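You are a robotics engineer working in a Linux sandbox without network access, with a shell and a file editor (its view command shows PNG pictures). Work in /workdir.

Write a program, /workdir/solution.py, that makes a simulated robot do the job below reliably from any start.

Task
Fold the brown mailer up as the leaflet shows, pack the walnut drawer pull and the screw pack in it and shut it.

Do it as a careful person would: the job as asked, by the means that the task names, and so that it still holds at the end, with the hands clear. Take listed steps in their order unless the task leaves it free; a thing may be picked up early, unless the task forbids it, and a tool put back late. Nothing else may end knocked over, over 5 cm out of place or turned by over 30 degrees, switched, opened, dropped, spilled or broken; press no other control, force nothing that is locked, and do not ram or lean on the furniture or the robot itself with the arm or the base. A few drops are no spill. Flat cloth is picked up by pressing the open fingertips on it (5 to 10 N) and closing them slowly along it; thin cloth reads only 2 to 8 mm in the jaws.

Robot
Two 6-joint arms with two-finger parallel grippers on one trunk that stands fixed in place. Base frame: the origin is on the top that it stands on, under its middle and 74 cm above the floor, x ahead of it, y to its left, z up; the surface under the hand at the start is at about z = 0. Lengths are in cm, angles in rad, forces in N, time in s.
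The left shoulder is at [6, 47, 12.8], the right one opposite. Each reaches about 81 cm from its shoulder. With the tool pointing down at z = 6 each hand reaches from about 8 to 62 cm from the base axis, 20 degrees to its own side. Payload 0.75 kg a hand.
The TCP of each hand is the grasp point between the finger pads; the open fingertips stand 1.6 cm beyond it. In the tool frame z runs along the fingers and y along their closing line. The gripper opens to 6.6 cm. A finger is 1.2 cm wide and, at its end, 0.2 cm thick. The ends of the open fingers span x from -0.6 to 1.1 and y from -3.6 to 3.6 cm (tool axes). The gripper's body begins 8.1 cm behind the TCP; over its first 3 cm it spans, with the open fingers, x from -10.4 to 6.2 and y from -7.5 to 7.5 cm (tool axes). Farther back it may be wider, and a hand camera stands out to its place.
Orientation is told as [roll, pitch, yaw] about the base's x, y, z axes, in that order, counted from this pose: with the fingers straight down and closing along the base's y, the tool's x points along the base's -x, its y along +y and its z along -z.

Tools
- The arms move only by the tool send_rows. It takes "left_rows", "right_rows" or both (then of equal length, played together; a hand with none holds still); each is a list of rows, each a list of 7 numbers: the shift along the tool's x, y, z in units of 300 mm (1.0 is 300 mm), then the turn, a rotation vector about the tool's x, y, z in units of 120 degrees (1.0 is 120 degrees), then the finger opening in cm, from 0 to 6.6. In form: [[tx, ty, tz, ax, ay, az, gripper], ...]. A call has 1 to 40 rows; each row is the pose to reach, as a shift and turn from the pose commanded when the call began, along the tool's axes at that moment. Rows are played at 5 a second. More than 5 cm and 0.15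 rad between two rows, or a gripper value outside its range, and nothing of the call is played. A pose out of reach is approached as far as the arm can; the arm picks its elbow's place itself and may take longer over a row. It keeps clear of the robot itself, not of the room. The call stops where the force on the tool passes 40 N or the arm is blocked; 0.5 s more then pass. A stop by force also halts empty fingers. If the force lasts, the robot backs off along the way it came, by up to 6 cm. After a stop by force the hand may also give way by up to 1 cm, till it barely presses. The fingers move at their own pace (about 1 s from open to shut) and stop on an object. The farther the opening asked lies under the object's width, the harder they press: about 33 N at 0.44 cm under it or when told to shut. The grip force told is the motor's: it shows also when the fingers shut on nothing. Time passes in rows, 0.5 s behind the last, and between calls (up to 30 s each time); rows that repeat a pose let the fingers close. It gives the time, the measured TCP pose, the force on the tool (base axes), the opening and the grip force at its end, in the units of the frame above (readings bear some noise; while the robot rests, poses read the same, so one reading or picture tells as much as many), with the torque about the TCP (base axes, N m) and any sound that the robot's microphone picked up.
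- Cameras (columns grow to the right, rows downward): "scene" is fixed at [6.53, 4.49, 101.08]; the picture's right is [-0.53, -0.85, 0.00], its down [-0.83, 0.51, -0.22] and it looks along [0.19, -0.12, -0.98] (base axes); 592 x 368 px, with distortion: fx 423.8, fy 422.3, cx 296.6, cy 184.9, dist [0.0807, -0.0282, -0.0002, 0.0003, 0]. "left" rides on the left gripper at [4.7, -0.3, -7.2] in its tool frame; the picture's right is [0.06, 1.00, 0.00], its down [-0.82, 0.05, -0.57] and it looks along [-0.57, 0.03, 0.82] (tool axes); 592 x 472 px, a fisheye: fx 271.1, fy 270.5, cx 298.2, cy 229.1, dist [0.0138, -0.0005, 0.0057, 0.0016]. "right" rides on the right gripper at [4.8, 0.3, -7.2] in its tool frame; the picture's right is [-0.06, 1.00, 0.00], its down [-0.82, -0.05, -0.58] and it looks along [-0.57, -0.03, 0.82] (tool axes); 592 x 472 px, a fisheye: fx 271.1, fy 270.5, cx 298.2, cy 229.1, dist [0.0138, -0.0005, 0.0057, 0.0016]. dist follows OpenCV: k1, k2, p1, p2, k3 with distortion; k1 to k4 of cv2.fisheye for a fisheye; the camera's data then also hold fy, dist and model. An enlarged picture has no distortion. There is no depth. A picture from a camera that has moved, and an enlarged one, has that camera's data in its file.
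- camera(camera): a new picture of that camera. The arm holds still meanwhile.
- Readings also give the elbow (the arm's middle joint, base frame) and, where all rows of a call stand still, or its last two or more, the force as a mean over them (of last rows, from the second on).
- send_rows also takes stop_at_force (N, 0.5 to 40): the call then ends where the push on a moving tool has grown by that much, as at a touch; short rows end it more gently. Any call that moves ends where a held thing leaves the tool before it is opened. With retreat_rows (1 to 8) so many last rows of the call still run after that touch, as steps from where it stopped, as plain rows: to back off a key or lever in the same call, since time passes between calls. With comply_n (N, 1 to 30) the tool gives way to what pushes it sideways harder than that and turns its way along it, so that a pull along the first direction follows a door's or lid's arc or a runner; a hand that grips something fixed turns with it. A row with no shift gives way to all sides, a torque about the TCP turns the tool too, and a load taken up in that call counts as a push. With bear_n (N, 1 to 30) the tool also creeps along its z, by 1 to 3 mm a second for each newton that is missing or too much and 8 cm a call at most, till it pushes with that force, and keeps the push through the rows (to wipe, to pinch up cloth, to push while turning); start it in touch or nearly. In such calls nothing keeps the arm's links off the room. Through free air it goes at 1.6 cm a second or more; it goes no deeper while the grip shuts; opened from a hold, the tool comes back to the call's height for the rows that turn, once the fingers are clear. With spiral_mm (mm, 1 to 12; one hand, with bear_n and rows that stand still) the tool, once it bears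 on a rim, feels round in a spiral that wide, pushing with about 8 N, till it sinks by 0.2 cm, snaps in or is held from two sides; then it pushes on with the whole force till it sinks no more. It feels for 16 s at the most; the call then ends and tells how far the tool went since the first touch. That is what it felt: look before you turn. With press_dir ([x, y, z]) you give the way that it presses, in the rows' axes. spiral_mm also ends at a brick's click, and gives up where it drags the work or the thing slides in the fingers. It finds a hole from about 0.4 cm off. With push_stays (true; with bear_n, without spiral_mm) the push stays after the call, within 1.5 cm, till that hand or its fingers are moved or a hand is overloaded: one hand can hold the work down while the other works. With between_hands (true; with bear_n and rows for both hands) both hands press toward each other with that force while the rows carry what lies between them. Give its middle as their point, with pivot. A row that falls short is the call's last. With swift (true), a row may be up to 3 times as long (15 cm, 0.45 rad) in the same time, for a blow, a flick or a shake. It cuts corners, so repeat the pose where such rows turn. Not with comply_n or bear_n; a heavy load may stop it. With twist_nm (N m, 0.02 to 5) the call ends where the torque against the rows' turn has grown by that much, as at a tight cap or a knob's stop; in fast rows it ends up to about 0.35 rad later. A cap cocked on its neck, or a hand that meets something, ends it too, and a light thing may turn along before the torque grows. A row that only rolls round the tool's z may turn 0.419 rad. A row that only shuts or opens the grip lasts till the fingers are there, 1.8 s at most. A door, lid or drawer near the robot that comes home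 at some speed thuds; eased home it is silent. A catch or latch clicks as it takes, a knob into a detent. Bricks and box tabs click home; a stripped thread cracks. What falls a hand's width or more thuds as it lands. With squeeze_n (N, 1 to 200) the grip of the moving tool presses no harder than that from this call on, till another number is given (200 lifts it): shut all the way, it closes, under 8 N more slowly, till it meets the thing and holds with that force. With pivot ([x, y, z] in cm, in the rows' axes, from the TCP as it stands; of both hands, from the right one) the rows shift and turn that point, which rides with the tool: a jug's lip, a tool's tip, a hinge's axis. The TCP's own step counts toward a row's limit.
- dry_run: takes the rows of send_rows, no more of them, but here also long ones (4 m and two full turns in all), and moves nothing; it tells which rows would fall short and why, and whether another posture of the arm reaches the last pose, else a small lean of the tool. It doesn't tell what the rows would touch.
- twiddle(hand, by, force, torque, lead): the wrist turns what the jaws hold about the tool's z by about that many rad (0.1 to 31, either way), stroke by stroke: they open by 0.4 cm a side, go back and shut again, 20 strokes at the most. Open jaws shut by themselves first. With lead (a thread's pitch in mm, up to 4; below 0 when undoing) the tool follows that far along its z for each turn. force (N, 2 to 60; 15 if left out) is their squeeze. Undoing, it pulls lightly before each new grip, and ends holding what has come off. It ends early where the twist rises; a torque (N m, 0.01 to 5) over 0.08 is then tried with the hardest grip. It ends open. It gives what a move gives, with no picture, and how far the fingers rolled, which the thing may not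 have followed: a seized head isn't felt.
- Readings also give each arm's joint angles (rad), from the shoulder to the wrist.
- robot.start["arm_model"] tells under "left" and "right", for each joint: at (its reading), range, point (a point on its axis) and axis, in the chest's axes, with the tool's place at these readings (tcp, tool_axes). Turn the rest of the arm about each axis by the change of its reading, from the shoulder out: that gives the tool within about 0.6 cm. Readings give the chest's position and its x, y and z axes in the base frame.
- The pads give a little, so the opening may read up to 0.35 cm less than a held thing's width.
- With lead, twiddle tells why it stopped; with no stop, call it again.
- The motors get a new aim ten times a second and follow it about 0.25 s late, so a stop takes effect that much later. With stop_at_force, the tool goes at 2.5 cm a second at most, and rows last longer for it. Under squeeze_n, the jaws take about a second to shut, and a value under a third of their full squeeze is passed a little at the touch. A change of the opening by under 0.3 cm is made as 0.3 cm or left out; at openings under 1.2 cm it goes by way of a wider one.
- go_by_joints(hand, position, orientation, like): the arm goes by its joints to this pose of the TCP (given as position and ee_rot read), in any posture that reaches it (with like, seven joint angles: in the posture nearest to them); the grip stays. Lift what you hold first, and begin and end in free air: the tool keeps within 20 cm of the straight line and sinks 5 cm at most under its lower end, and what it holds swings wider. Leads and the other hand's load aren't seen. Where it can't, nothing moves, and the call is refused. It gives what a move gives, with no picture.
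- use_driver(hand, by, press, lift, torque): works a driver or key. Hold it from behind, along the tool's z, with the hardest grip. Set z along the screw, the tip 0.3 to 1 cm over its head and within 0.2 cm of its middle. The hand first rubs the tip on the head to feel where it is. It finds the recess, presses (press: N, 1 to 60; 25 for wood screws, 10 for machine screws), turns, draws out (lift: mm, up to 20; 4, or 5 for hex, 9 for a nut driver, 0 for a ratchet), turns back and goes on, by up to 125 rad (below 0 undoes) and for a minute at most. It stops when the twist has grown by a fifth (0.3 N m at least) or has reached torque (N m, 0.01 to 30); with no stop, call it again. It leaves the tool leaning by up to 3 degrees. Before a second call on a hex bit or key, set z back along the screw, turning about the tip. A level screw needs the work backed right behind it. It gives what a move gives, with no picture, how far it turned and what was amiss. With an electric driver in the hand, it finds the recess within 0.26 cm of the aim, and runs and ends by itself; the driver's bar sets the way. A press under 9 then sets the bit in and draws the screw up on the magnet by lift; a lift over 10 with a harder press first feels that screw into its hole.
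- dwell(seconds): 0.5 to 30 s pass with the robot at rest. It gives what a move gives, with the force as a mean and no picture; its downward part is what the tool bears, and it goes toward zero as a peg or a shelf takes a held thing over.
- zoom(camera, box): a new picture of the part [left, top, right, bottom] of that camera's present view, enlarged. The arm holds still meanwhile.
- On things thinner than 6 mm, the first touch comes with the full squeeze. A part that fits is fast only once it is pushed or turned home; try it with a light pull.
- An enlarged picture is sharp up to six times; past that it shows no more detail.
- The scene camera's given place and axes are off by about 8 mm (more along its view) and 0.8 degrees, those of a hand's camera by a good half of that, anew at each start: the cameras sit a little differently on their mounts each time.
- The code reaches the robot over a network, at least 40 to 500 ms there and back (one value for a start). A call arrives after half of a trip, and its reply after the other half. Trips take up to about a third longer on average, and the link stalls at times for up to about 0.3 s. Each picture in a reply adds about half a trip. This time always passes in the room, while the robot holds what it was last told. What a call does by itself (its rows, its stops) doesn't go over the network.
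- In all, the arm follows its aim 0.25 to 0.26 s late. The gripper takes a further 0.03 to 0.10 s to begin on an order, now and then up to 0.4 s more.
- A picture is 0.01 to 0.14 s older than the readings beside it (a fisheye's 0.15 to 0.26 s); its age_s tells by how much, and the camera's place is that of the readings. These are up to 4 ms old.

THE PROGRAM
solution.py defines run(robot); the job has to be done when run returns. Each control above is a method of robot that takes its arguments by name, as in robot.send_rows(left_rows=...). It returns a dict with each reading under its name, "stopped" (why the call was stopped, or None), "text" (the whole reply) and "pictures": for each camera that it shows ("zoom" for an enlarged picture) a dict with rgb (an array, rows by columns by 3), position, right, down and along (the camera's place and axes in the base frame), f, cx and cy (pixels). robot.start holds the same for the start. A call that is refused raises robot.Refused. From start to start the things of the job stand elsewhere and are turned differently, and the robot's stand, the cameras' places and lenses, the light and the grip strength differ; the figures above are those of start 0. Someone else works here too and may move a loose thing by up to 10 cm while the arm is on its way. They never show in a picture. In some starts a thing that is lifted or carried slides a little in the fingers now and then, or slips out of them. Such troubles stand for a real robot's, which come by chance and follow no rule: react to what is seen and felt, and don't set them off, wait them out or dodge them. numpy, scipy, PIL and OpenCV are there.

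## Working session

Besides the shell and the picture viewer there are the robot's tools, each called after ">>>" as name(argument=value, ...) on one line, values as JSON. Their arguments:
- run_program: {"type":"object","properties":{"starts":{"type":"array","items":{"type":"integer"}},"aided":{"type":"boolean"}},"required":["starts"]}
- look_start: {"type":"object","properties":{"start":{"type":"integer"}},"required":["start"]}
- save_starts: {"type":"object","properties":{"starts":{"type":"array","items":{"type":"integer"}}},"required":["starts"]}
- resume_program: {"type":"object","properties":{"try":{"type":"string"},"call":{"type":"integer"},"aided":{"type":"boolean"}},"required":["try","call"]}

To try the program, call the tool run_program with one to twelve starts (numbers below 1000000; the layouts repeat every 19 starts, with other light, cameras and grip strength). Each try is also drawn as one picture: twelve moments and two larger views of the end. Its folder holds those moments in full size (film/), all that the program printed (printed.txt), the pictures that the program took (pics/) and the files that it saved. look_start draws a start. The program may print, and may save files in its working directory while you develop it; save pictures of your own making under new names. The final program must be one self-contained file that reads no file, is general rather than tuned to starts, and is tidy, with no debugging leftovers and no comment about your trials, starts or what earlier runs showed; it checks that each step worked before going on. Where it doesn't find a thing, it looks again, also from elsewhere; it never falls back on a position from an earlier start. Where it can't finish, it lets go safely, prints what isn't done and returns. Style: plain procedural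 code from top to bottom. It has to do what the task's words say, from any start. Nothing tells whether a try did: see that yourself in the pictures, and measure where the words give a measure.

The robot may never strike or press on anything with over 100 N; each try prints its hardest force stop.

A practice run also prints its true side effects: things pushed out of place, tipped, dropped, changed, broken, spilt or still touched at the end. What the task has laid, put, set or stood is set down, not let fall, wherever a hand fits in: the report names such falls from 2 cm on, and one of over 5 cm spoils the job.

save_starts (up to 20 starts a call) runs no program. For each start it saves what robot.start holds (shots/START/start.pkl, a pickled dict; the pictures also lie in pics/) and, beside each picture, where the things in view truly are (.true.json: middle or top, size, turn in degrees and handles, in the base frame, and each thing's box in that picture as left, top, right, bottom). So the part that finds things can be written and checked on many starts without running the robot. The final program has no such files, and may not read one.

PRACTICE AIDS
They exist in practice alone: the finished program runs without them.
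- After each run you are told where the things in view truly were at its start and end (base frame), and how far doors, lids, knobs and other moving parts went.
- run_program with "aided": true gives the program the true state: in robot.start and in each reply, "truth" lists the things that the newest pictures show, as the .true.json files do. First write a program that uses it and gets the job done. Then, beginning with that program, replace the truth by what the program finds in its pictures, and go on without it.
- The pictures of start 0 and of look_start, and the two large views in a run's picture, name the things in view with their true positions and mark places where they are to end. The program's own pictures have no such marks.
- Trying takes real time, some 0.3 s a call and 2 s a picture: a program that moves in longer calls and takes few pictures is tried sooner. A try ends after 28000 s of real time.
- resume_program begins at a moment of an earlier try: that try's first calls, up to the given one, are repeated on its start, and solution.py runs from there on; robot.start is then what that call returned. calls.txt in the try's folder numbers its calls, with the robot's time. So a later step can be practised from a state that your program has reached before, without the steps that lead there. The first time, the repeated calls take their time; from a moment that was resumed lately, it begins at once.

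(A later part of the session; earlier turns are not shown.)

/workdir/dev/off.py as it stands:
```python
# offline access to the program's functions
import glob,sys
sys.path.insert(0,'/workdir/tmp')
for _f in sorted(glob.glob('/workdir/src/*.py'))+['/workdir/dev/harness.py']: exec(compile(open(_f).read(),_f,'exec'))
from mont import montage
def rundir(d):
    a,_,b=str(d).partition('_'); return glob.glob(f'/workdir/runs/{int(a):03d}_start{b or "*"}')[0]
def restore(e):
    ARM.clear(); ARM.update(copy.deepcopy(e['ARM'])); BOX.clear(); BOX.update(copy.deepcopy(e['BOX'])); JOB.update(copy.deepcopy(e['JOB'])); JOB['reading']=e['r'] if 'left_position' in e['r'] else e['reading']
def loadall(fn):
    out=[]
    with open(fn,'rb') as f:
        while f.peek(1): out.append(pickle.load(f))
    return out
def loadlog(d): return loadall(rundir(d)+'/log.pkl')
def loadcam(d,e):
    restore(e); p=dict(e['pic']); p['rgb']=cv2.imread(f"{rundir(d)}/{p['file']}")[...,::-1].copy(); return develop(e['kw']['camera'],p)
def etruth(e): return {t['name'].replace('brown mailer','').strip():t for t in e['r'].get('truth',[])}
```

```bash
cd /workdir && sed -n 1,330p src/d_fold.py
```

```text
# ---------------------------------------------------------------- holding and pushing card

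# Where a hand holds the mailer down: u on its own side, v, w, the hand's rise, swing and roll, its opening,
# and how many fingertips press. Where only one does, the other hangs outside the wall.
PINS = {"front wall": (5, -6.5, 0.53, 62, -15, 90, 5, 2), "floor": (1, 0.9, 0.51, 65, -20, 90, 6, 2),
        "back of the floor": (1.5, 3.7, 0.55, 60, -13, 90, 4.6, 2), "lid": (4, 16.5, 0.51, 65, 0, 90, 6, 2),
        "side": (17, -0.5, 0.53, 62, -25, 90, 6, 2), "tray": (3, -1, 0.45, 73, 0, 94, OPEN, 1),
        "tray from behind": (4.8, -2.5, 0.5, 67, -45, 94, OPEN, 1), "tray from above": (4.9, -1.4, 0.32, 88, -20, 94, OPEN, 1),
        "rim": (8.7, -2.2, 5.7, 32, 0, 0, 3, 1)}
TURN_FOLLOWED = 0.75   # the share of the fingertips' turn that card on the table follows


def aim(hand):
    return tip_pose(hand, ARM[hand]["q"])[0]


def fingertip(hand, finger):
    tip, R = where(hand)
    return tip + finger * opening(hand) / 2 * R[:, 1]


def lag(hand):
    """How far a hand has fallen behind under its load."""
    return np.clip(aim(hand) - where(hand)[0], -3.2, 3.2)


def unpin():
    for hand in HANDS:
        if ARM[hand]["busy"] in PINS:
            move(to(hand), to(hand, aim(hand) + 0.6 * UP, speed=2), to(hand, aim(hand) + 7 * UP))
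            ARM[hand]["busy"] = None


def pin(hand, spot):
    """Hold the mailer down with this hand alone. If it has moved meanwhile, take hold anew."""
    u, v, w, *posture, grip, fingers = PINS[spot]
    for attempt in range(TRIES + 1):
        R = reaching(hand, *posture)
        f = finger_toward(R, way(0, 1, 1)) * (fingers == 1)
        held = ARM[hand]["busy"] == spot and ARM[hand]["push"].any()
        if held and np.linalg.norm(fingertip(hand, f) - at(SIDE[hand] * u, v, w)) < 1.5:
            return
        unpin()
        if attempt == TRIES:
            raise Trouble("the mailer cannot be held down")
        if attempt:
            inspect()
        bring_back()
        withdraw(but=hand)
        tip, R = at(SIDE[hand] * u, v, w), reaching(hand, *posture)
        ARM[hand]["busy"] = spot
        move(to(hand, np.r_[tip[:2], 8 if f else 3.5], R, grip, f, speed=15, wrist=1 if posture[0] > 50 else -1),
             to(hand, tip + 0.7 * UP, finger=f), to(hand, tip, finger=f, speed=2), to(hand, push=-17 * UP))
        if idle_hands() and spot != "rim":
            inspect()


def insist(least, names, action, *args):
    """Repeat an action, with a look at these creases after each go, till the first stays folded by at least that angle."""
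    for _ in range(TRIES):
        if BOX[names[0]] < least:
            action(*args)
            inspect(*names)
    if BOX[names[0]] < least:
        raise Trouble(f"the {names[0]} does not stay folded")


def touch(hand, name, along, out, angle, R, finger, gap=0.0, grip=OPEN, lead=0.0, **how):
    """The way point at which a fingertip lies on a panel's outer face, with its crease at that angle."""
    inward = on(name, along, out, 1, angle) - on(name, along, out, 0, angle)
    gap += CARD / 2 + 0.5 * abs(inward @ R[:, 0]) + 0.22 * max(finger * inward @ R[:, 1], 0)
    return to(hand, on(name, along, out, -gap, angle) + lead, R, grip, finger, **how)


def in_place(slack):
    return abs(wrap(WORK_PLACE[2] - BOX["yaw"])) < 0.04 * slack and np.linalg.norm(box_place()[:2] - WORK_PLACE[:2]) < 0.7 * slack


def slide_tray():
    """Take the upright front wall between the fingers and slide the mailer to the work place."""
    hand = "left" if BOX["y"] > 0 else "right"

    def at_wall(above, **how):
        return to(hand, on("front wall", 3.2 * SIDE[hand], 3.3) + above * UP, reaching(hand, 75, 0, 90), **how)

    withdraw(but=hand)
    move(at_wall(4.5, grip=3, speed=18, wrist=1), at_wall(0, speed=4), at_wall(0, grip=0, wait=2))
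    BOX.update(placed(WORK_PLACE))
    move(at_wall(0.2, speed=3), at_wall(0.2, grip=3, wait=2), at_wall(4.5))


def slide_blank():
    """Press on the flat card with both hands, well inside its slits, carry it to the work place and turn it toward its heading."""
    start, goal = at(0, 4, 0), np.array([WORK_PLACE[0] + 4, WORK_PLACE[1], 0])
    spin = np.clip(wrap(WORK_PLACE[2] - BOX["yaw"]) / TURN_FOLLOWED, -0.95, 0.95)

    def both(share, height, force=0, **how):
        point = {}
        for hand, s in SIDE.items():
            first, tip = (start + t * (goal - start) + rot_z((t - 0.5) * spin) @ [0, -s * 6.8, 0] for t in (0, share))
            ahead = (tip - first) / max(np.linalg.norm(tip - first), 0.5)
            R = rot_z((share - 0.5) * spin + s * abs(spin) / 3) @ pointing([0, s * 0.55, -1], [0, -s, 0])
            point |= to(hand, tip + height * UP, R, 3, push=force * (0.55 * ahead - UP), **how)
        return point

    move(both(0, 6, speed=18, wrist=1), both(0, 0.5, speed=6), *[both(share, 0.5, 6, speed=5) for share in np.linspace(0, 1, 5)],
         both(1, 0.5, 6, wait=1), both(1, 0.5, 4), both(1, 0.5, 2), both(1, 0.5), both(1, 0.9, speed=1), both(1, 5))
    yaw = wrap(BOX["yaw"] + TURN_FOLLOWED * spin)
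    BOX.update(placed([*(goal - 4 * rot_z(yaw)[:, 1])[:2], yaw]))


def place_blank():
    """Bring the blank to where both arms reach all round it."""
    for slack in np.linspace(1, 2.5, 4 * TRIES):
        inspect()
        if in_place(slack):
            return survey()
        slide_blank()
    raise Trouble("the mailer does not slide to its place")


def bring_back():
    """Put the mailer back at its place if it has come to lie well off it, while both hands are free."""
    for _ in range(TRIES):
        if len(idle_hands()) == 2 and not in_place(5) and BOX["lid"] < 5:
            slide_blank() if BOX["back wall"] < 10 else slide_tray()
            inspect()


# ---------------------------------------------------------------- front wall, back wall and ears

# How the right hand pushes a wall over. For some angles of the wall: the fingertip's place along it and
# out from its crease, the opening, and the hand's rise, swing and roll.
RAISING = {"front wall": ((22, 8.1, 4.4, OPEN, 35, 12, 180), (50, 8.1, 4.4, OPEN, 29, 19, 187),
                          (85, 5.3, 4.4, OPEN, 22, 27, 195), (100, 5, 4.4, OPEN, 26, 30, 195)),
           "back wall": ((12, 8.6, 10.8, OPEN, 35, 5, 180), (50, 8.6, 10.8, OPEN, 31, -17, 152),
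                         (80, 6.6, 10.8, OPEN, 28, -34, 130), (90, 6, 10.8, OPEN, 31, -36, 126))}
OVERFOLDING = {"front wall": ((50, 8.1, 4.4, OPEN, 23, 32, 180), (90, 5.7, 4.4, 3.9, 26, 29, 192), (146, 5.7, 4.4, 0, 41, 42, 217)),
               "back wall": ((38, 8, 10.2, 0, 14, -34, 75), (90, 4.5, 8.7, 0, 21, -45, 85), (146, 3.5, 6.8, 0, 33, -52, 95))}
LOWER = -1      # the finger that is the lower one in these postures
SQUARE = 85.5   # a wall that leans out more than this keeps its ears in the side wall's way


def sweeping(keys, name, angle, beyond=(0, 0), speed=5, **how):
    angles, *columns = np.transpose(keys[name])
    along, out, grip, *posture = [np.interp(angle, angles, column) for column in columns]
    return touch("right", name, along + beyond[0], out + beyond[1], angle, reaching("right", *posture), LOWER,
                 grip=grip, speed=speed, **how)


def pry(name, along, length, swing, wrist):
    """Push the lower fingertip against a flat panel's edge and lift it, so that it stays off the table.

    A fingertip that is pushed along the table digs in, so it feels for the table first and skims just over it.
    """
    R, inward = reaching("right", 35, swing, 180), way(-1, 0, 0)
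    length += 0.5 * abs(inward @ R[:, 0])
    edge = on(name, along, length, 0, 0)

    def near(depth, height, **how):
        return to("right", edge + depth * inward + height * UP, R, OPEN, LOWER, **how)

    def lifted(angle, out, force=7, speed=3):
        return to("right", on(name, along, length + out, 0, angle) + shift, finger=LOWER, speed=speed,
                  push=force * (on(name, along, 0, 0, angle) - on(name, along, 1, 0, angle)))

    move(near(-1.5, 2.5, speed=18, wrist=wrist), near(-1.5, 0.5, speed=5), near(-1.5, -0.2, speed=1.5))
    edge[2] = JOB["table height"] = fingertip("right", LOWER)[2] + 0.03
    move(near(-1.5, 0.15, speed=1), near(-0.6, 0.06, speed=1.5))
    miss = fingertip("right", LOWER) - (edge - 0.6 * inward + 0.06 * UP)
    for depth in np.arange(0.1, 1.1, 0.16):
        move(near(depth - miss @ inward, -miss[2], speed=1.5))
        shift = fingertip("right", LOWER) - edge
        if depth - shift @ inward > 0.1 and np.dot(JOB["reading"]["right_ft_force"], inward) < -7:
            break
    shift += edge - on(name, along, length, 0, 0)
    move(lifted(5, -0.15, speed=1), *[lifted(angle, -0.1) for angle in (12, 19, 26, 33, 40)])
    move(lifted(40, 0.2, 0), lifted(30, 1.5, 0))
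    BOX[name] = 12


def plough(swing, wrist, *path):
    """Run the lower fingertip along the table, in under a raised panel and on under its neighbour."""
    tips = [at(u, v, JOB["table height"] + 0.27) for u, v in path]
    move(to("right", tips[0] + way(1.5, 0, 2.5), reaching("right", 35, swing, 180), OPEN, LOWER, speed=18, wrist=wrist),
         *[to("right", tip, finger=LOWER, speed=3.5) for tip in tips])


def pry_front_ear():
    pin("left", "front wall")
    pry("right front ear", -7.6, 4.66, 12, -1)


def pry_lid_wing():
    pin("left", "lid")
    pry("right lid wing", 16.5, 4.33, 5, 1)


def raise_front_wall():
    """Get under the front wall by way of its ear and fold it up. Midway it is let down once, which frees
    a fingertip that has caught in the ear's crease."""
    wall, ear = "front wall", "right front ear"
    insist(5, (ear,), pry_front_ear)
    pin("left", "floor")
    plough(12, -1, (14.6, -8.3), (12.5, -8.5), (10, -9.3))
    move(to("right", aim("right") + way(-1.7, 0, 0), speed=3, push=way(-3, 0, 3)),
         *[sweeping(RAISING, wall, angle, wait=20 * (angle == 105)) for angle in (20, 40, 55, 35, 18, 40, 60, 80, 105, 80, 60, 35)])
    BOX[wall] = 48
    move(to("right", on(ear, -9, 6, -1, 0), finger=LOWER))
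    flatten_ear(0)


def flatten_ear(wrist):
    """Press the pried ear back into line with its wall, lest it dig in when the wall is pushed over."""
    ear, R = "right front ear", reaching("right", 32, 15, 183)
    clear = max(BOX[ear], 15)
    keys = (clear + 15, 5.8), (clear + 10, 3.5), (-10, 3.5), (clear, 3.5), (clear, 6)
    move(*[to("right", on(ear, -7.6, out, 0.5, angle), R, OPEN, LOWER, 18 if wrist and not k else 5, wrist * (k == 0), 3 * (angle < 0))
           for k, (angle, out) in enumerate(keys)])
    BOX[ear] = 0


def raise_back_wall():
    """Get under the lid by way of its wing, and lever the back wall up with it."""
    wall = "back wall"
    insist(5, ("right lid wing",), pry_lid_wing)
    pin("left", "lid")
    plough(5, 1, (13.5, 16.3), (11.5, 16.1), (9.1, 16))
    ARM["right"]["busy"] = "under the card"
    pin("left", "tray")
    move(*[sweeping(RAISING, wall, angle, wait=20 * (angle == 92)) for angle in (10, 25, 40, 55, 72, 92, 72, 55, 35)],
         sweeping(RAISING, wall, 33, (7, 0)))
    ARM["right"]["busy"], BOX[wall] = None, 45


def overfold(name, spot, beyond, wrist):
    """Push a raised wall far past upright and hold it there, so that it springs back to stand square.

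    The arm gives under the load, so each step leads by as much as the one before fell behind.
    """
    pin("left", spot)
    start, lead = BOX[name] - 11, np.zeros(3)
    top = JOB[name] = min(JOB[name] + 1.5 * (87 - BOX[name]), 153) if BOX[name] > 78 and name in JOB else 146
    move(sweeping(OVERFOLDING, name, start, beyond, speed=18, wrist=wrist),
         *[sweeping(OVERFOLDING, name, angle) for angle in np.linspace(start, 80, 3)])
    for angle in (*np.linspace(97, top, 4), top):
        if not move(sweeping(OVERFOLDING, name, angle, lead=lead)):
            break
        lead = lag("right")
    else:
        move(to("right", wait=70))
    move(*[sweeping(OVERFOLDING, name, 75 + share * (angle - 75), lead=share * lead) for share in (0.75, 0.5, 0.25, 0)],
         sweeping(OVERFOLDING, name, 72, beyond))
    BOX[name] = 87


def fold_front_wall():
    names = "front wall", "right front ear"
    insist(25, names, raise_front_wall)
    for _ in range(2):
        if BOX["right front ear"] > 12:
            flatten_ear(-1)
            inspect(*names)
    insist(SQUARE, names, overfold, "front wall", "back of the floor", (2, 2.5), -1)


def fold_back_wall():
    insist(25, ("back wall", "right lid wing"), raise_back_wall)
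    insist(SQUARE, ("back wall", "right back ear", "right lid wing"), overfold, "back wall", "side", (8, 0), 1)


def fold_ear(hand, end):
    """Sweep an ear inward with one finger, then pinch it against its wall so that it stays square.

    The sweep is low, so that it does not tip the wall in and jam the ear on the card under it.
    """
    name, s = f"{hand} {end} ear", 1 if end == "back" else -1

    def finger_at(out, inside, height, rise, swing=0, grip=3.3, speed=5, **how):
        R = reaching(hand, rise, -s * swing, 90)
        return to(hand, on(name, s * (5.15 + height), out, inside, 0), R, grip, finger_toward(R, way(0, -s, 0)), speed, **how)

    pin(OTHER[hand], "side")
    splay = 4.4 * np.sin(np.radians(min(BOX[name], 0)))
    move(finger_at(6, splay - 2.5, 3, 36, 22, speed=18, wrist=-1), finger_at(3.7, splay - 1.2, 1.3, 36, 22),
         finger_at(3.8, -0.6, 1.3, 36, 22), finger_at(2.9, 2, 1.3, 36, 10),
         finger_at(0.5, 2.7, 1.4, 36), finger_at(-2, 2.7, 2.4, 30, grip=2.95), finger_at(-2, 0.8, 2.4, 30, grip=0.9, speed=0.9, wait=10),
         finger_at(-2, 2.8, 2.4, 30, speed=0.7, wait=1), finger_at(7, 2.8, 2.4, 30, speed=8))
    BOX[name] = 90


def nudge_back_wall(hand):
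    """Push the back wall upright again, because its ears keep the side walls from closing while it leans out."""
    def behind(angle, along=4.5, **how):
        return touch(hand, "back wall", along * SIDE[hand], 8.7, angle, reaching(hand, 21, -45, 85), 0, grip=0, **how)

    clear = BOX["back wall"] - 10
    move(behind(clear, 13, speed=18, wrist=1), behind(clear), behind(94, speed=4, wait=10), behind(clear, speed=4), behind(clear, 13))
    BOX["back wall"] = 87


def fold_ears():
    for hand in ("right", "left"):
        pin(OTHER[hand], "side")
        inspect(hand + " front ear", hand + " back ear")
        for end in ("front", "back"):
            insist(75, (f"{hand} {end} ear", end + " wall"), fold_ear, hand, end)


# ---------------------------------------------------------------- side walls

# The stages of rolling a side over: the angles of its top and inner wall, how far out on the inner wall
# one finger lies, the hand's rise, and the gap between the other finger and the outer wall.
ROLLING = ((15, 10, 3.2, 64, 1.1), (40, 12, 2.8, 64, 1.1), (65, 12, 2.4, 64, 1.1), (90, 12, 2, 66, 0.4),
           (100, 25, 2.2, 72, 0.2), (95, 50, 2.5, 78, 0.2), (80, 82, 2.3, 80, 0.2))
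# The stages of seating its tab, with the wall pinched: the fingertips' height, the hand's rise and its push.
# Leaning out lifts the tab off the floor; leaning in brings it over its slot and drives it down.
SEATING = ((3.2, 90, 0), (3.25, 66, 0), (3.1, 103, 5), (3.25, 64, 0), (3.1, 104, 12), (3.25, 64, 0), (3.1, 104, 17))
LOCKED = (89.6, 81, 99)


def side_panels(hand):
    return tuple(f"{hand} {name}" for name in ("outer wall", "wall top", "inner wall"))


def raise_side(hand):
    """The other hand lifts the front wall, so that the card tips back. This hand slides a finger under
    the side, and folds it up once the card is let down and held."""
    lifter, s, outer = OTHER[hand], SIDE[hand], side_panels(hand)[0]
    unpin()
```

```bash
cd /workdir && sed -n '331,$p' src/d_fold.py
```

```text
    inspect("front wall")
    bring_back()
    wall_top, pivot, low = on("front wall", -3.2 * s, 3.8), at(0, 5.3, 0), finger_toward(reaching(hand, 35), -UP)

    def tipped(angle, above=0, speed=4, **how):
        return to(lifter, pivot + tilted(wall_top - pivot, -angle) + above * UP, tilted(reaching(lifter, 75, 0, 90), -angle),
                  speed=speed, **how)

    def under(v, w, **how):
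        return to(hand, at(19 * s, v, w), reaching(hand, 35), OPEN, low, **how)

    def lifting(angle, out=9.5):
        return touch(hand, outer, -2, out, angle, reaching(hand, 35 - angle / 8), low, wait=20 * (angle == 100))

    move(under(-8, 3, speed=18, wrist=-1), tipped(0, 4, grip=3, speed=18, wrist=1), tipped(0), tipped(0, grip=0, wait=2))
    move(tipped(6.5), tipped(13) | under(-8, 0.85), under(-3, 0.85, speed=5), tipped(6.5), tipped(1.5),
         tipped(1.5, grip=OPEN), tipped(0, 4))
    ARM[hand]["busy"] = "under the card"
    pin(lifter, "tray from behind")
    move(*[lifting(angle) for angle in (15, 30, 45, 60, 75, 90, 100, 80, 60, 40)], lifting(35, 14))
    ARM[hand]["busy"], BOX[outer] = None, 50


def roll_over(hand):
    """Push a raised side upright, roll it over the ears, and pinch and rock it till its tab clicks into the floor.

    One finger rides on the inner wall. The other passes down outside the outer wall and then backs it.
    """
    s, heard, names = SIDE[hand], JOB["heard"], side_panels(hand)
    outer, top, inner = names
    raised, curled, inward = BOX[outer], BOX[top] + BOX[inner], finger_toward(reaching(hand, 64), UP)

    def pushing(angle, back=0.0, **how):
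        BOX[outer] = angle
        if curled > 45:
            return to(hand, on(outer, -2, 5.3) + way(s * (0.1 + back), 0, -0.6), reaching(hand, 57), OPEN, -inward, **how)
        return to(hand, on(inner, -2, 5) + way(s * (0.5 + back), 0, -1.8), reaching(hand, 64), 0, **how)

    def rolling(top_angle, inner_angle, out, rise, gap):
        BOX.update({top: top_angle, inner: inner_angle})
        tip = on(inner, -2, out, -0.2)
        grip = ((on(outer, -2, 5.3) - tip) @ way(s, 0, 0) + gap) / np.sin(np.radians(rise))
        return to(hand, tip, reaching(hand, rise), grip, inward, speed=3)

    move(pushing(raised, 3, speed=18, wrist=1), *[pushing(angle, speed=5) for angle in np.linspace(raised, 90, 4)])
    points = [rolling(*key) for key in ROLLING if key[0] + key[1] > min(curled + 10, 160)]
    for point in points + [to(hand, at(9 * s, -2, w), reaching(hand, rise), 0, wait=2, push=-force * UP) for w, rise, force in SEATING]:
        if JOB["heard"] > heard or not move(point) or lag(hand)[2] < -1.4:
            break
    tip = where(hand)[0]
    move(to(hand, tip + 0.2 * UP, reaching(hand, 86), 3, wait=2), to(hand, tip + 7 * UP))
    BOX.update(zip(names, LOCKED))
    return JOB["heard"] > heard


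def fold_side(hand):
    outer, top, inner = names = side_panels(hand)
    for _ in range(TRIES):
        insist(30, (outer, "front wall", "back wall"), raise_side, hand)
        pin(OTHER[hand], "tray from behind")
        if BOX["back wall"] < 87:
            nudge_back_wall(hand)
        clicked = roll_over(hand)
        inspect("back wall", "front wall", *names)
        if BOX[outer] > 80 and BOX[top] + BOX[inner] > (155 if clicked else 172):
            BOX.update(zip(names + (hand + " front ear", hand + " back ear"), LOCKED + (89.5, 89.5)))
            return
    raise Trouble(f"the {hand} side wall does not lock")


# ---------------------------------------------------------------- the lid

def crease_flap():
    """Take the tuck flap and fold it, leaning the lid back out of the way of the packing."""
    def flap_at(lid, flap, out=2.6, **how):
        BOX.update({"lid": lid, "tuck flap": flap})
        return to("left", on("tuck flap", -5, out), tilted(reaching("left", 57, 0, 90), BOX["back wall"] - 90 + lid + flap), **how)

    pin("right", "tray from behind")
    now = BOX["lid"], BOX["tuck flap"]
    move(flap_at(*now, 7, grip=5, speed=18, wrist=1), flap_at(*now), flap_at(*now, grip=0, wait=2))
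    move(*[flap_at(*angles) for angles in np.linspace(now, (-40, 78), 4)[1:]], flap_at(-48, 110, wait=20),
         flap_at(-36, 80), flap_at(-24, 52), flap_at(-24, 52, grip=4, wait=2), flap_at(-23, 53, 7))


def crease_wing(hand):
    """Take a lid wing and fold it."""
    name = hand + " lid wing"

    def wing_at(lid, wing, out=2.7, **how):
        BOX.update({"lid": lid, name: wing})
        return to(hand, on(name, 16.5, out), tilted(reaching(hand, 50 - wing / 20, wing, 90), lid), **how)

    now = BOX["lid"], BOX[name]
    move(wing_at(*now, 7.5, grip=5, speed=18, wrist=1), wing_at(*now), wing_at(*now, grip=0, wait=2))
    move(wing_at(-29, 26), wing_at(-35, 52), wing_at(-42, 78), wing_at(-48, 105, wait=13),
         wing_at(-36, 78), wing_at(-25, 52), wing_at(-25, 52, grip=3, wait=2), wing_at(-25, 52, 7))


def pinch_wing(hand):
    """Pinch a folded wing against the lid, so that it springs back to a little past square."""
    name = hand + " lid wing"

    def finger_at(lid, out, inside, grip=4.2, speed=5, **how):
        BOX["lid"] = lid
        R = tilted(reaching(hand, 28, 0, 90), lid)
        return to(hand, on(name, 16.1, out, inside, 0), R, grip, finger_toward(R, way(0, -1, 0)), speed, **how)

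    lid = BOX["lid"]
    move(finger_at(lid, 6.5, 2.6, speed=18, wrist=1), finger_at(lid, 0.3, 2.6), finger_at(lid - 2, -2, 2.5),
         finger_at(-32, -2, 0.7, 0.9, 4), finger_at(-48, -2, 0.7, 0.9, 4, wait=55),
         finger_at(-28, -2, 2.8, speed=4, wait=2), finger_at(-27, 7, 2.8, speed=8))
    BOX[name] = 100


def fold_wings_and_flap():
    unpin()
    BOX["front wall"] = BOX["back wall"] = 89.3
    inspect("lid", "tuck flap")
    insist(40, ("tuck flap", "lid"), crease_flap)
    for hand, spot in (("left", "tray from behind"), ("right", "tray from above")):
        name = hand + " lid wing"
        pin(OTHER[hand], spot)
        inspect("lid", name)
        insist(35, (name, "lid"), crease_wing, hand)
        insist(92, (name, "lid"), pinch_wing, hand)


def lead_lid(hand):
    """Fold the tuck flap under, take flap and lid between the fingertips, lead the flap in behind the
    front wall, and press the lid down."""
    along, upright = 4.6 * SIDE[hand], reaching(hand, 62, 0, 90)

    def one_finger(name, out, lid, flap, lean, gap=0.0, **how):
        BOX.update({"lid": lid, "tuck flap": flap})
        R = tilted(upright, lean)
        return touch(hand, name, along, out, BOX[name], R, finger_toward(R, way(0, 1 if name == "lid" else -1, 0)), gap, **how)

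    def both_fingers(lid, flap, out):
        BOX.update({"lid": lid, "tuck flap": flap})
        front, back = on("tuck flap", along, out, -0.28), on("lid", along, 5.8, -0.32)
        lean = np.degrees(np.arcsin(unit(back - front)[2]))
        return to(hand, (front + back) / 2 + lead, tilted(upright, lean), np.linalg.norm(back - front), speed=3)

    now, lead = (BOX["lid"], BOX["tuck flap"]), np.zeros(3)
    if not tucked():
        move(one_finger("tuck flap", 3.2, *now, -15, 2.5, speed=18, wrist=1), one_finger("tuck flap", 3.2, *now, -15, speed=4),
             *[one_finger("tuck flap", 3.2, *key, -20, speed=4) for key in ((5, 62), (22, 76)) if key[0] > now[0]])
        for key in ((33, 92, 3.2), (42, 106, 3.3), (51, 115, 3.3), (57, 117, 3.3), (68, 117, 3.2)):
            if not move(both_fingers(*key)):
                break
            lead = lag(hand)
    else:
        move(one_finger("lid", 7, *now, 8, 3, grip=4.5, speed=18, wrist=1))
    grip = ARM[hand]["grip"]
    move(one_finger("lid", 6.8, 77, 98, 8, grip=grip, speed=2))
    unpin()
    move(*[one_finger("lid", 7, lid, 90, 3, grip=grip, speed=2) for lid in (84, 90)])
    if lag(hand)[2] > -0.8:
        move(to(hand, push=-8 * UP, wait=100))
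    move(to(hand), to(hand, aim(hand) + 0.6 * UP, speed=2), to(hand, aim(hand) + 8 * UP))


def tucked():
    """Whether the flap's end is down behind the front wall."""
    end = on("tuck flap", 0, 4.69)
    return end[2] < 5 and in_mailer(end)[1] > -6


def open_lid(hand):
    """Lift the lid with the fingers under its flap and lean it back, so that it can be led in afresh."""
    def under(lid, aside=0, **how):
        BOX["lid"] = lid
        return to(hand, on("tuck flap", (6 + aside) * SIDE[hand], 1.8, 1.6), reaching(hand, 8, np.interp(lid, (-50, 50), (30, 8)), 90), 0, **how)

    now = BOX["lid"]
    move(under(now, 6, speed=18, wrist=-1), *[under(lid, speed=6) for lid in np.linspace(now, -60, 8)], to(hand, wait=20),
         under(-35), under(-10), under(-10, 6))


def shut_lid():
    inspect("lid", "tuck flap")
    for _ in range(TRIES):
        pin("left", "rim")
        if BOX["lid"] > 10 and not tucked():
            open_lid("right")
            inspect("lid", "tuck flap")
        lead_lid("right")
        inspect("lid", "tuck flap")
        if BOX["lid"] > 85:
            return
    raise Trouble("the lid does not stay shut")
```

```bash
cd /workdir && cat src/e_pack.py src/f_run.py; cat mk; cat dev/full.py; cat dev/sub.py
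```

```text
# ---------------------------------------------------------------- the goods

PACK, PULL = "screw pack", "walnut drawer pull"
GOODS = {PACK: (6.2, 3.6, 2.2), PULL: (11.6, 2.2, 2.6)}
GRASP_HEIGHT = {PACK: 0.8, PULL: 1.3}
PARKING = {PACK: ((37, 37, -0.35), (31, 45, 0)), PULL: ((31, 45, 0), (37, 37, -0.35))}   # x, y and heading, on the left
SLOTS = {PACK: (2.5, 2.5), PULL: (0, -1.3)}                                              # u on the hand's side, and v


def corners(name, place, scale=1):
    signs = np.array([(a, b, c) for a in (-0.5, 0, 0.5) for b in (-0.5, 0.5) for c in (0, 1)])
    return signs * scale * GOODS[name] @ rot_z(place[2]).T + [*place[:2], 0]


def in_mailer(points):
    """Base frame points as u and v."""
    return (np.asarray(points)[..., :2] - box_place()[:2]) @ rot_z(BOX["yaw"])[:2, :2]


def in_tray(points):
    return BOX["front wall"] > 45 and (np.abs(in_mailer(points)) < (9.2, 5.7)).all()


def colour_of(camera, name):
    """Where a picture shows the pull's red wood or the pack's yellow."""
    tone = camera["hue"] > 0.045 if name == PULL else camera["hue"] < -0.085
    return cv2.medianBlur((tone & (camera["warm"] > 0.2) & (camera["light"] > 0.12)).astype(np.uint8), 5)


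def spot_thing(camera, name):
    """A thing's x, y and heading from the patch of its colour that best has its shape. None if there is none."""
    mask, best = colour_of(camera, name), (0.5, None)
    _, labels, boxes, _ = cv2.connectedComponentsWithStats(mask)
    for k in 1 + np.argsort(-boxes[1:, 4])[:15]:
        pixels = np.argwhere(labels == k)[:, ::-1]
        patch, directions = cv2.fillConvexPoly(np.zeros_like(mask), cv2.convexHull(pixels), 1), rays(camera, pixels)
        points = camera["position"] + directions * (0.7 * GOODS[name][2] - camera["position"][2]) / directions[:, 2:]
        x, y, _ = middle = points.mean(0)
        if len(pixels) < 80 or directions[:, 2].max() > -0.4 or not (-6 < x < 58 and abs(y) < 57):
            continue

        def overlap(place):
            outline = np.round(8 * project(camera, corners(name, place, (1, 0.88, 1)))).astype(np.int32)
            shape = cv2.fillConvexPoly(np.zeros_like(mask), cv2.convexHull(outline), 1, shift=3)
            return cv2.countNonZero(shape & patch) / cv2.countNonZero(shape | patch)

        long_way = np.linalg.svd(points - middle, full_matrices=False)[2][0]
        fit = climb(overlap, [x, y, np.arctan2(long_way[1], long_way[0])], [0.4, 0.4, 0.1], 3)
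        best = fit if fit[0] > best[0] else best
    return best[1]


def grasp(hand, name, place, back=0.0, **how):
    """The way point that holds a thing at a place, or lies so far back from it.
    The hand leans away from the open lid or the arm's own foot where these are near."""
    along, home = rot_z(place[2])[:, 0], np.r_[SHOULDER[hand][:2] - place[:2], 0]
    if in_tray(place):
        lean = way(0, 1, 0) * np.interp(in_mailer(place)[1], (-1.3, 2.5), (0.035, 0.35))
    else:
        lean = unit(home) * np.interp(np.linalg.norm(home), (14, 22), (0.52, 0))
    R = turn(np.cross(lean, UP)) @ pointing(-UP, np.copysign(1, along @ home) * along)
    foot = CARD * in_tray(place) + GOODS[name][1] / 2 * abs(R[2, 1])
    return to(hand, np.r_[place[:2], foot] - (GRASP_HEIGHT[name] + back) * R[:, 2], R, **how)


def sightings(name):
    """Places where a thing may be: where it was last, then what the cameras show as the hands go over the table."""
    yield JOB["goods"].get(name)
    yield spot_thing(look("scene"), name)
    for x, y in ((26, 34), (22, 17), (38, 26), (12, 26)):
        for hand in ("right", "left"):
            withdraw(but=hand)
            move(to(hand, np.array([x, -SIDE[hand] * y, 26]), pointing(-UP, [0, -SIDE[hand], 0]), OPEN, speed=18, wrist=1, wait=1))
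            yield spot_thing(look(hand), name)
            yield spot_thing(look("scene"), name)


def hover_over(name):
    """Find a thing and bring the hand on its side right over it, by that hand's camera. Gives the hand."""
    for place in sightings(name):
        hand = None if place is None else "left" if place[1] > 0 else "right"
        for _ in range(TRIES):
            if place is None:
                break
            withdraw(but=hand)
            move(grasp(hand, name, place, 7.5, grip=OPEN, speed=18, wrist=1, wait=1))
            before, place = place, spot_thing(look(hand), name)
            if place is not None and np.linalg.norm(place[:2] - before[:2]) < 1 and abs(np.sin(place[2] - before[2])) < 0.15:
                JOB["goods"][name] = place
                return hand
    raise Trouble(f"the {name} is not to be found")


def holding(hand):
    return 1.6 < opening(hand) < 4


def let_off(hand, *path):
    ARM[hand]["busy"] = None
    move(*path)


def take(name):
    """Take a thing by its sides and lift it. Gives the hand."""
    for _ in range(TRIES):
        hand = hover_over(name)
        place, width = JOB["goods"][name], GOODS[name][1]
        wide = width + (1 if in_tray(place) else 2.8)
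        move(to(hand, grip=wide), grasp(hand, name, place, 3), grasp(hand, name, place, speed=5, wait=1),
             to(hand, grip=width + 0.3), to(hand, grip=0, wait=2))
        ARM[hand]["busy"] = name
        if holding(hand) and move(grasp(hand, name, place, 7 if in_tray(place) else 4)) and holding(hand):
            return hand
        let_off(hand, to(hand, grip=wide, wait=2), grasp(hand, name, place, 7.5))
    raise Trouble(f"the {name} cannot be picked up")


def put(hand, name, place):
    """Carry a held thing to a place and set it down. False if it was lost on the way."""
    inside = in_tray(place)
    if holding(hand):
        move(grasp(hand, name, place, 7 if inside else 4, speed=12), grasp(hand, name, place, 1.1, speed=5),
             grasp(hand, name, place, 0.05, speed=2.5))
    if not holding(hand):
        let_off(hand, to(hand, aim(hand) + 4 * UP))
        JOB["goods"].pop(name)
        return False
    let_off(hand, to(hand, grip=opening(hand) + (0.7 if inside else 1.6), wait=3), grasp(hand, name, place, 7.5, speed=5))
    JOB["goods"][name] = place
    return True


def park_goods():
    """Lay both things aside, out of the way of the blank and of the hands that fold it."""
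    for name in GOODS:
        hover_over(name)
    order = sorted(GOODS, key=lambda name: np.hypot(JOB["goods"][name][0] - 34, abs(JOB["goods"][name][1]) - 41))
    for name, other in zip(order, order[::-1]):
        for _ in range(TRIES):
            hand = take(name)
            spots = np.array(PARKING[name]) * [1, -SIDE[hand], -SIDE[hand]]
            room = [min(cdist(corners(name, spot), corners(other, JOB["goods"][other])).min(), 3.5) for spot in spots]
            if put(hand, name, spots[np.argmax(room)]):
                break
        else:
            raise Trouble(f"the {name} keeps slipping")


def lies_in_tray(name):
    inspect()
    places = (spot_thing(look_closely(camera, card_points(BOX)), name) for camera in ("scene", *HANDS))
    return any(place is not None and in_tray(corners(name, place)) for place in places)


def stow(name):
    unpin()
    for _ in range(TRIES):
        hand = take(name)
        s, (u, v) = SIDE[hand], SLOTS[name]
        if not in_tray(JOB["goods"][name]):
            move(to(hand, at(19 * s, -1, 8), reaching(hand, 90, 0, 90), speed=12))
            inspect()
        if put(hand, name, np.r_[at(s * u, v, 0)[:2], BOX["yaw"]]) and lies_in_tray(name):
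            return
    raise Trouble(f"the {name} does not come to lie in the mailer")


# ---------------------------------------------------------------- the job

def begin(robot):
    JOB.update(robot=robot, reading=robot.start, heard=0, table={}, surveys=[], goods={},
               errors={"scene": np.zeros(6), "left": np.zeros(12), "right": np.zeros(12)})
    BOX.update(dict.fromkeys(PANELS, 0.0) | dict(zip(PLACE, WORK_PLACE)))
    for hand in HANDS:
        ARM[hand] = dict(offset=np.zeros(6), way=np.zeros(6), grip=OPEN, busy=None)
        adopt_pose(hand)
    JOB["cameras"] = {name: develop(name, picture) for name, picture in robot.start["pictures"].items()}


def find_blank():
    move(lookout("left") | lookout("right"))
    for hand in HANDS:
        jump(hand, ARM[hand]["q"] - [0, 0.03, 0, 0, 0, 0])
    survey()


def let_go():
    """Set down what is held, take the load off the card, and clear the hands away."""
    unpin()
    for hand in HANDS:
        name = ARM[hand]["busy"]
        if name in GOODS:
            put(hand, name, JOB["goods"][name])
        let_off(hand, to(hand, grip=max(ARM[hand]["grip"], 3), wait=2))
    withdraw()


STEPS = (("find the mailer", find_blank),
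         ("lay the goods aside", park_goods),
         ("bring the mailer to its place", place_blank),
         ("fold up the front wall", fold_front_wall),
         ("fold up the back wall", fold_back_wall),
         ("fold in the ears", fold_ears),
         ("fold and lock the right side wall", fold_side, "right"),
         ("fold and lock the left side wall", fold_side, "left"),
         ("fold the lid's wings and flap", fold_wings_and_flap),
         ("pack the screw pack", stow, PACK),
         ("pack the drawer pull", stow, PULL),
         ("shut the lid", shut_lid))


def run(robot):
    begin(robot)
    done = 0
    try:
        for _, step, *args in STEPS:
            step(*args)
            done += 1
        print("The mailer is folded, packed and shut.")
    except (Trouble, robot.Refused) as trouble:
        print(f"Stopped: {trouble}. Not done: {'; '.join(words for words, *_ in STEPS[done:])}.")
        try:
            let_go()
        except (Trouble, robot.Refused) as more:
            print(f"The hands are not clear: {more}.")
#!/bin/bash
# mk experiment.py : build solution.py from the sources, the harness and an experiment
cd /workdir; cat src/*.py dev/harness.py "$@" > solution.py; python3 -m py_compile solution.py
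def run(robot): start_dev(robot,steps)
import re,glob
def sub(old,new,count=1):
    hits=[p for p in glob.glob('/workdir/src/*.py') if old in open(p).read()]
    assert len(hits)==1 and (count==0 or open(hits[0]).read().count(old)==count),(old,hits)
    s=open(hits[0]).read(); open(hits[0],'w').write(s.replace(old,new))
def redef(text):
    """replace top-level functions by name; unknown ones go after the one before"""
    last=None
    for body in re.split(r'\n\n\n(?=def )',text.strip('\n')):
        name=re.match(r'def (\w+)',body)[1]
        for p in glob.glob('/workdir/src/*.py'):
            s=open(p).read(); m=re.search(r'^def %s\(.*?(?=\n\n\n|\n*\Z)'%name,s,re.S|re.M)
            if m: open(p,'w').write(s[:m.start()]+body+s[m.end():]); break
        else: sub(last,last+'\n\n\n'+body)
        last=body
```

```bash
cd /workdir && cat dev/harness.py; cat brief see tr; cat tmp/pry.py; ls runs | tail -12
```

```text
# ---------------- development harness
import pickle, json, time, sys, os, copy, traceback
np.set_printoptions(precision=2,suppress=True,linewidth=200)
MOCK=False; ASSIST=False; SHOWN={}; KNOWN={}
def box_axes(): return rot_z(BOX['yaw'])
def short(n): return ''.join(w[0] for w in n.split())
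def say(*a,both=True):
    for fn in('trace.txt','notes.txt')[:1+both]:
        with open(fn,'a') as f: print(*a,file=f)
class Spy:
    def __init__(s,robot,n=0): s.robot=robot; s.start=robot.start; s.Refused=robot.Refused; s.n=n; s.log=[]; s.tag=''; s.note(robot.start)
    def note(s,r):
        for t in r.get('truth') or []: KNOWN[t['name'].replace('brown mailer','').strip()]=dict(t,n=s.n)
    def __getattr__(s,name):
        def f(**kw):
            r=getattr(s.robot,name)(**kw); s.n+=1; s.note(r)
            if name in('send_rows','go_by_joints'): s.moved=s.n
            ex=[l for l in r['text'].split('\n') if not l.startswith(('left_','right_','chest','clock','left joints','right joints','taken','stops so far')) and 'of its own' not in l]
            if ex: say('  !',s.n,' / '.join(ex).replace('; the commanded pose is now the measured one',''),both='left the tool' not in r['text'] or any(a['busy'] in GOODS for a in ARM.values()))
            e=dict(n=s.n,name=name,kw={k:v for k,v in kw.items() if 'rows' not in k},r={k:v for k,v in r.items() if k not in('pictures','text')},ARM=copy.deepcopy(ARM),BOX=dict(BOX),JOB={k:copy.deepcopy(v) for k,v in JOB.items() if k not in('robot','cameras','surveys','reading')},reading={k:v for k,v in JOB['reading'].items() if k not in('pictures','text','truth','arm_model')},tag=s.tag)
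            for k,p in (r.get('pictures') or {}).items():
                os.makedirs('p',exist_ok=True); p['file']=fn=f"p/{s.n:03d}_{kw['camera']}.png"; cv2.imwrite(fn,p['rgb'][...,::-1]); e['pic']={a:b for a,b in p.items() if a!='rgb'}
            with open('log.pkl','ab') as fh: pickle.dump(e,fh)
            return r
        return f
def fresh(): return {n:t for n,t in KNOWN.items() if t['n']>=JOB['robot'].__dict__.get('moved',0)}
def local(p): return box_axes().T@(p-at(0,0,0))
def stamp(): return f"[{JOB['robot'].n} {JOB['reading']['clock']:.0f}s]"
def status(tag='',both=False):
    T=fresh(); m=T.get('')
    s=' '.join(f"{short(n)}={t['now']:.0f}" for n,t in sorted(T.items()) if 'now' in t and abs(t['now']-SHOWN.get(n,0))>1.5 and not SHOWN.update({n:t['now']}))
    say(stamp(),tag+':',s,(f"| {m['centre'][0]},{m['centre'][1]},{m['yaw']:.0f}"+(f" t{m['tilt']}" if m['tilt'] else '') if m else ''),'|',*[f"{h[0]}{np.round(10*box_axes().T@(where(h)[0]-aim(h))).astype(int)}"+(f"g{opening(h):.2f}" if abs(opening(h)-ARM[h]['grip'])>0.15 else '') for h in HANDS],both=both)
def mark(tag):
    n=JOB['robot'].n; SHOWN.clear(); status('MARK '+tag,True)
    slim=lambda c:{k:(v[:1,:1].repeat(1,0) if False else v) for k,v in c.items() if k not in('light','warm','tint','card','hue')}
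    j={k:v for k,v in JOB.items() if k not in('robot',)}; j['cameras']={k:slim(c) for k,c in j['cameras'].items()}
    j['surveys']=[(p,[({k:v for k,v in slim(c).items() if k!='rgb'},e,w) for c,e,w in vs]) for p,vs in j['surveys']]
    pickle.dump((n,ARM,BOX,j,KNOWN),open(f'state_{n}.pkl','wb'))
def true_box(T):
    st={n:T[n]['now'] for n in PANELS if n in T}; m=T.get('')
    if m: st.update(x=m['centre'][0],y=m['centre'][1],yaw=np.radians(m['yaw']))
    return st
def caller(k=2):
    f=sys._getframe(k)
    while f.f_code.co_name in('let_off','insist','_inspect'): f=f.f_back
    return f.f_code.co_name
def instrument():
    G=globals(); move0,inspect0,fit0,survey0,spot0,trace0=move,inspect,fit_box,survey,spot_thing,trace_blank
    def _move(*a,**k):
        r=move0(*a,**k); status(caller()); return r
    def _fit(cameras,names):
        before=dict(BOX); t=time.process_time(); r=fit0(cameras,names)
        with open('fits.pkl','ab') as fh: pickle.dump(dict(n=JOB['robot'].n,before=before,after=dict(BOX),names=names,ok=r,files=[c['file'] for c in cameras],fresh=true_box(fresh()),known=true_box(KNOWN),shift=JOB.get('shift')),fh)
        if not r: say(stamp(),'FIT FAILED',names)
        return r
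    def _inspect(*names):
        inspect0(*names); T=true_box(fresh()); K=true_box(KNOWN); out=[]; flag=False
        if 'x' in T:
            d=box_place()-[T[k] for k in PLACE]-JOB.get('shift',0); d[2]=np.degrees(wrap(d[2])); out.append(f"d{np.round(d*[10,10,1]).astype(int)}")
            if np.hypot(*d[:2])>0.35 or abs(d[2])>2:
                flag=True; out.append('BAD')
                if ASSIST: BOX.update(placed(np.array([T[k] for k in PLACE])+JOB.get('shift',0)))
        for n in names:
            out.append(f"{short(n)}={BOX[n]:.0f}"+(f"/{K[n]:.0f}{'' if n in T else '?'}" if n in K else ''))
            if n in T and abs(BOX[n]-T[n])>(25 if 'top' in n or 'inner' in n else 3 if 'wall' in n or abs(T[n])<20 else 6):
                out.append('BAD')
                if ASSIST: BOX[n]=T[n]
        say(stamp(),'see',caller(),*out,*([] if K else [np.round(box_place()*[1,1,57.3],1)]),both=bool(names) or flag)
    def _survey():
        survey0(); T=true_box(KNOWN)
        if 'x' in T: JOB['shift']=(box_place()-[T[k] for k in PLACE])*[1,1,0]
        say(stamp(),'survey',np.round(box_place()*[1,1,57.3],1),'shift',JOB.get('shift'),'views',len(JOB['surveys'][-1][1]))
        say(*[np.round(1000*ARM[h]['offset']) for h in HANDS],both=False)
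    def _spot(camera,name):
        p=spot0(camera,name); t=KNOWN.get(name)
        say(stamp(),'spot',name[-4:],camera['name'],None if p is None else np.round(p*[1,1,57.3],1),*([t['centre'],t['yaw'],t['tilt']] if t else []),both=p is None or (t is not None and np.linalg.norm(p[:2]-t['centre'][:2])>1.2)); return p
    G.update(move=_move,inspect=_inspect,fit_box=_fit,survey=_survey,spot_thing=_spot)
def steps(first=0,last=99):
    for k,(words,step,*args) in list(enumerate(STEPS))[JOB.get('done',first):last]:
        step(*args); JOB['done']=k+1; mark(f'{k+1} {words[-14:]}')
def match(r,f):
    n,a,b,j,k=pickle.load(open(f,'rb'))
    if 'left_position' in r: return sum(np.abs(np.subtract(r[h+'_position'],j['reading'][h+'_position'])).sum() for h in HANDS)
    return sum(np.abs(np.subtract(t['centre'],k[n]['centre'])).sum()+abs(t['yaw']-k[n]['yaw']) for t in r['truth'] if 'centre' in t and 'yaw' in t and (n:=t['name'].replace('brown mailer','').strip()) in k)
def start_dev(robot,body,resume=None):
    spy=Spy(robot); instrument()
    try:
        if resume:
            if not isinstance(resume,str):
                key=lambda r:np.r_[r['left_position'],r['right_position']]
                fs=[f'/workdir/runs/{a:03d}_start{b}/state_{c}.pkl' for a,b,c in resume]
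                resume=fs[0] if len(fs)==1 else min(fs,key=lambda f:match(robot.start,f)); say(resume)
            n,a,b,j,k=pickle.load(open(resume,'rb')); spy.n=n; ARM.update(a); BOX.update(b); JOB.update(j); JOB['robot']=spy; KNOWN.update(k)
        else: begin(spy)
        body()
    except Exception:
        say(stamp() if JOB else '',' < '.join(f.name for f in traceback.extract_tb(sys.exc_info()[2])[:2:-1]),repr(sys.exc_info()[1])); say(traceback.format_exc(),both=False); mark('fail')
#!/bin/bash
# brief RUN [START]: only what is amiss, and the last mark
cd /workdir; for d in runs/$(printf %03d $((10#$1)))_start${2:-*}; do echo "== $d"; (grep -v "MARK\|survey \[\|pack scene None" $d/notes.txt | awk '!/ see /||/BAD/'; grep MARK $d/notes.txt | tail -1) | sed 's/ (the readings are from after the stop)//; s/the force on the tool passed its limit at //' | cut -c1-${W:-170} | tail -${N:-14}; done
#!/bin/bash
# see RUN [START] : notes of runs
cd /workdir; for d in runs/$(printf %03d $((10#$1)))_start${2:-*}; do echo "== $d"; cut -c1-${W:-170} $d/${F:-notes}.txt | tail -${N:-200}; done
#!/bin/bash
# tr RUN START FROM TO
cd /workdir; awk -v a=$3 -v b=$4 '{n=$1; if(n=="!")n=$2; gsub(/\[/,"",n); if(n+0>=a&&n+0<=b)print}' runs/$(printf %03d $((10#$1)))_start$2/trace.txt | grep -v "withdraw:" | sed 's/ (the readings are from after the stop)//; s/the force on the tool passed its limit at //; s/ [0-9]*s\]/]/; s/  */ /g; s/\[ /[/g' | cut -c1-${W:-150}
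exec(open('/workdir/dev/off.py').read())
for d in sorted(glob.glob(f'/workdir/runs/0{sys.argv[1]}_*')):
    k=d.split('/')[-1].replace('start',''); ns=[int(x) for x in re.findall(r'\[(\d+) \d+s\] pry:',open(d+'/trace.txt').read())]; L={e['n']:e for e in loadlog(k)}; out=''; last=0
    for n in ns:
        e=L[n]; restore(e); p=local(fingertip('right',LOWER)); F=box_axes().T@e['r']['right_ft_force']; edge=13.66 if p[1]<0 else 12.55
        if n>last+2: out+=f"\n{k} {'FL'[int(p[1]>0)]} z{p[2]:.2f} Fz{F[2]:.0f}:"; z0=p[2]
        elif p[2]<1: out+=f" {edge-p[0]:.1f},{100*(p[2]-z0):.0f},{F[0]:.0f}N"
        else: out+=' >'+str([round(t['now']) for m,t in etruth(e).items() if m==('right front ear' if p[1]<0 else 'right lid wing')])
        last=n
    print(out[1:])
051_start33
052_start33
053_start19
053_start22
053_start23
053_start24
053_start26
053_start29
053_start30
053_start31
053_start35
053_start37
```

```bash
cd /workdir && python3 tmp/pry.py 053
```

```text
(no output)
```

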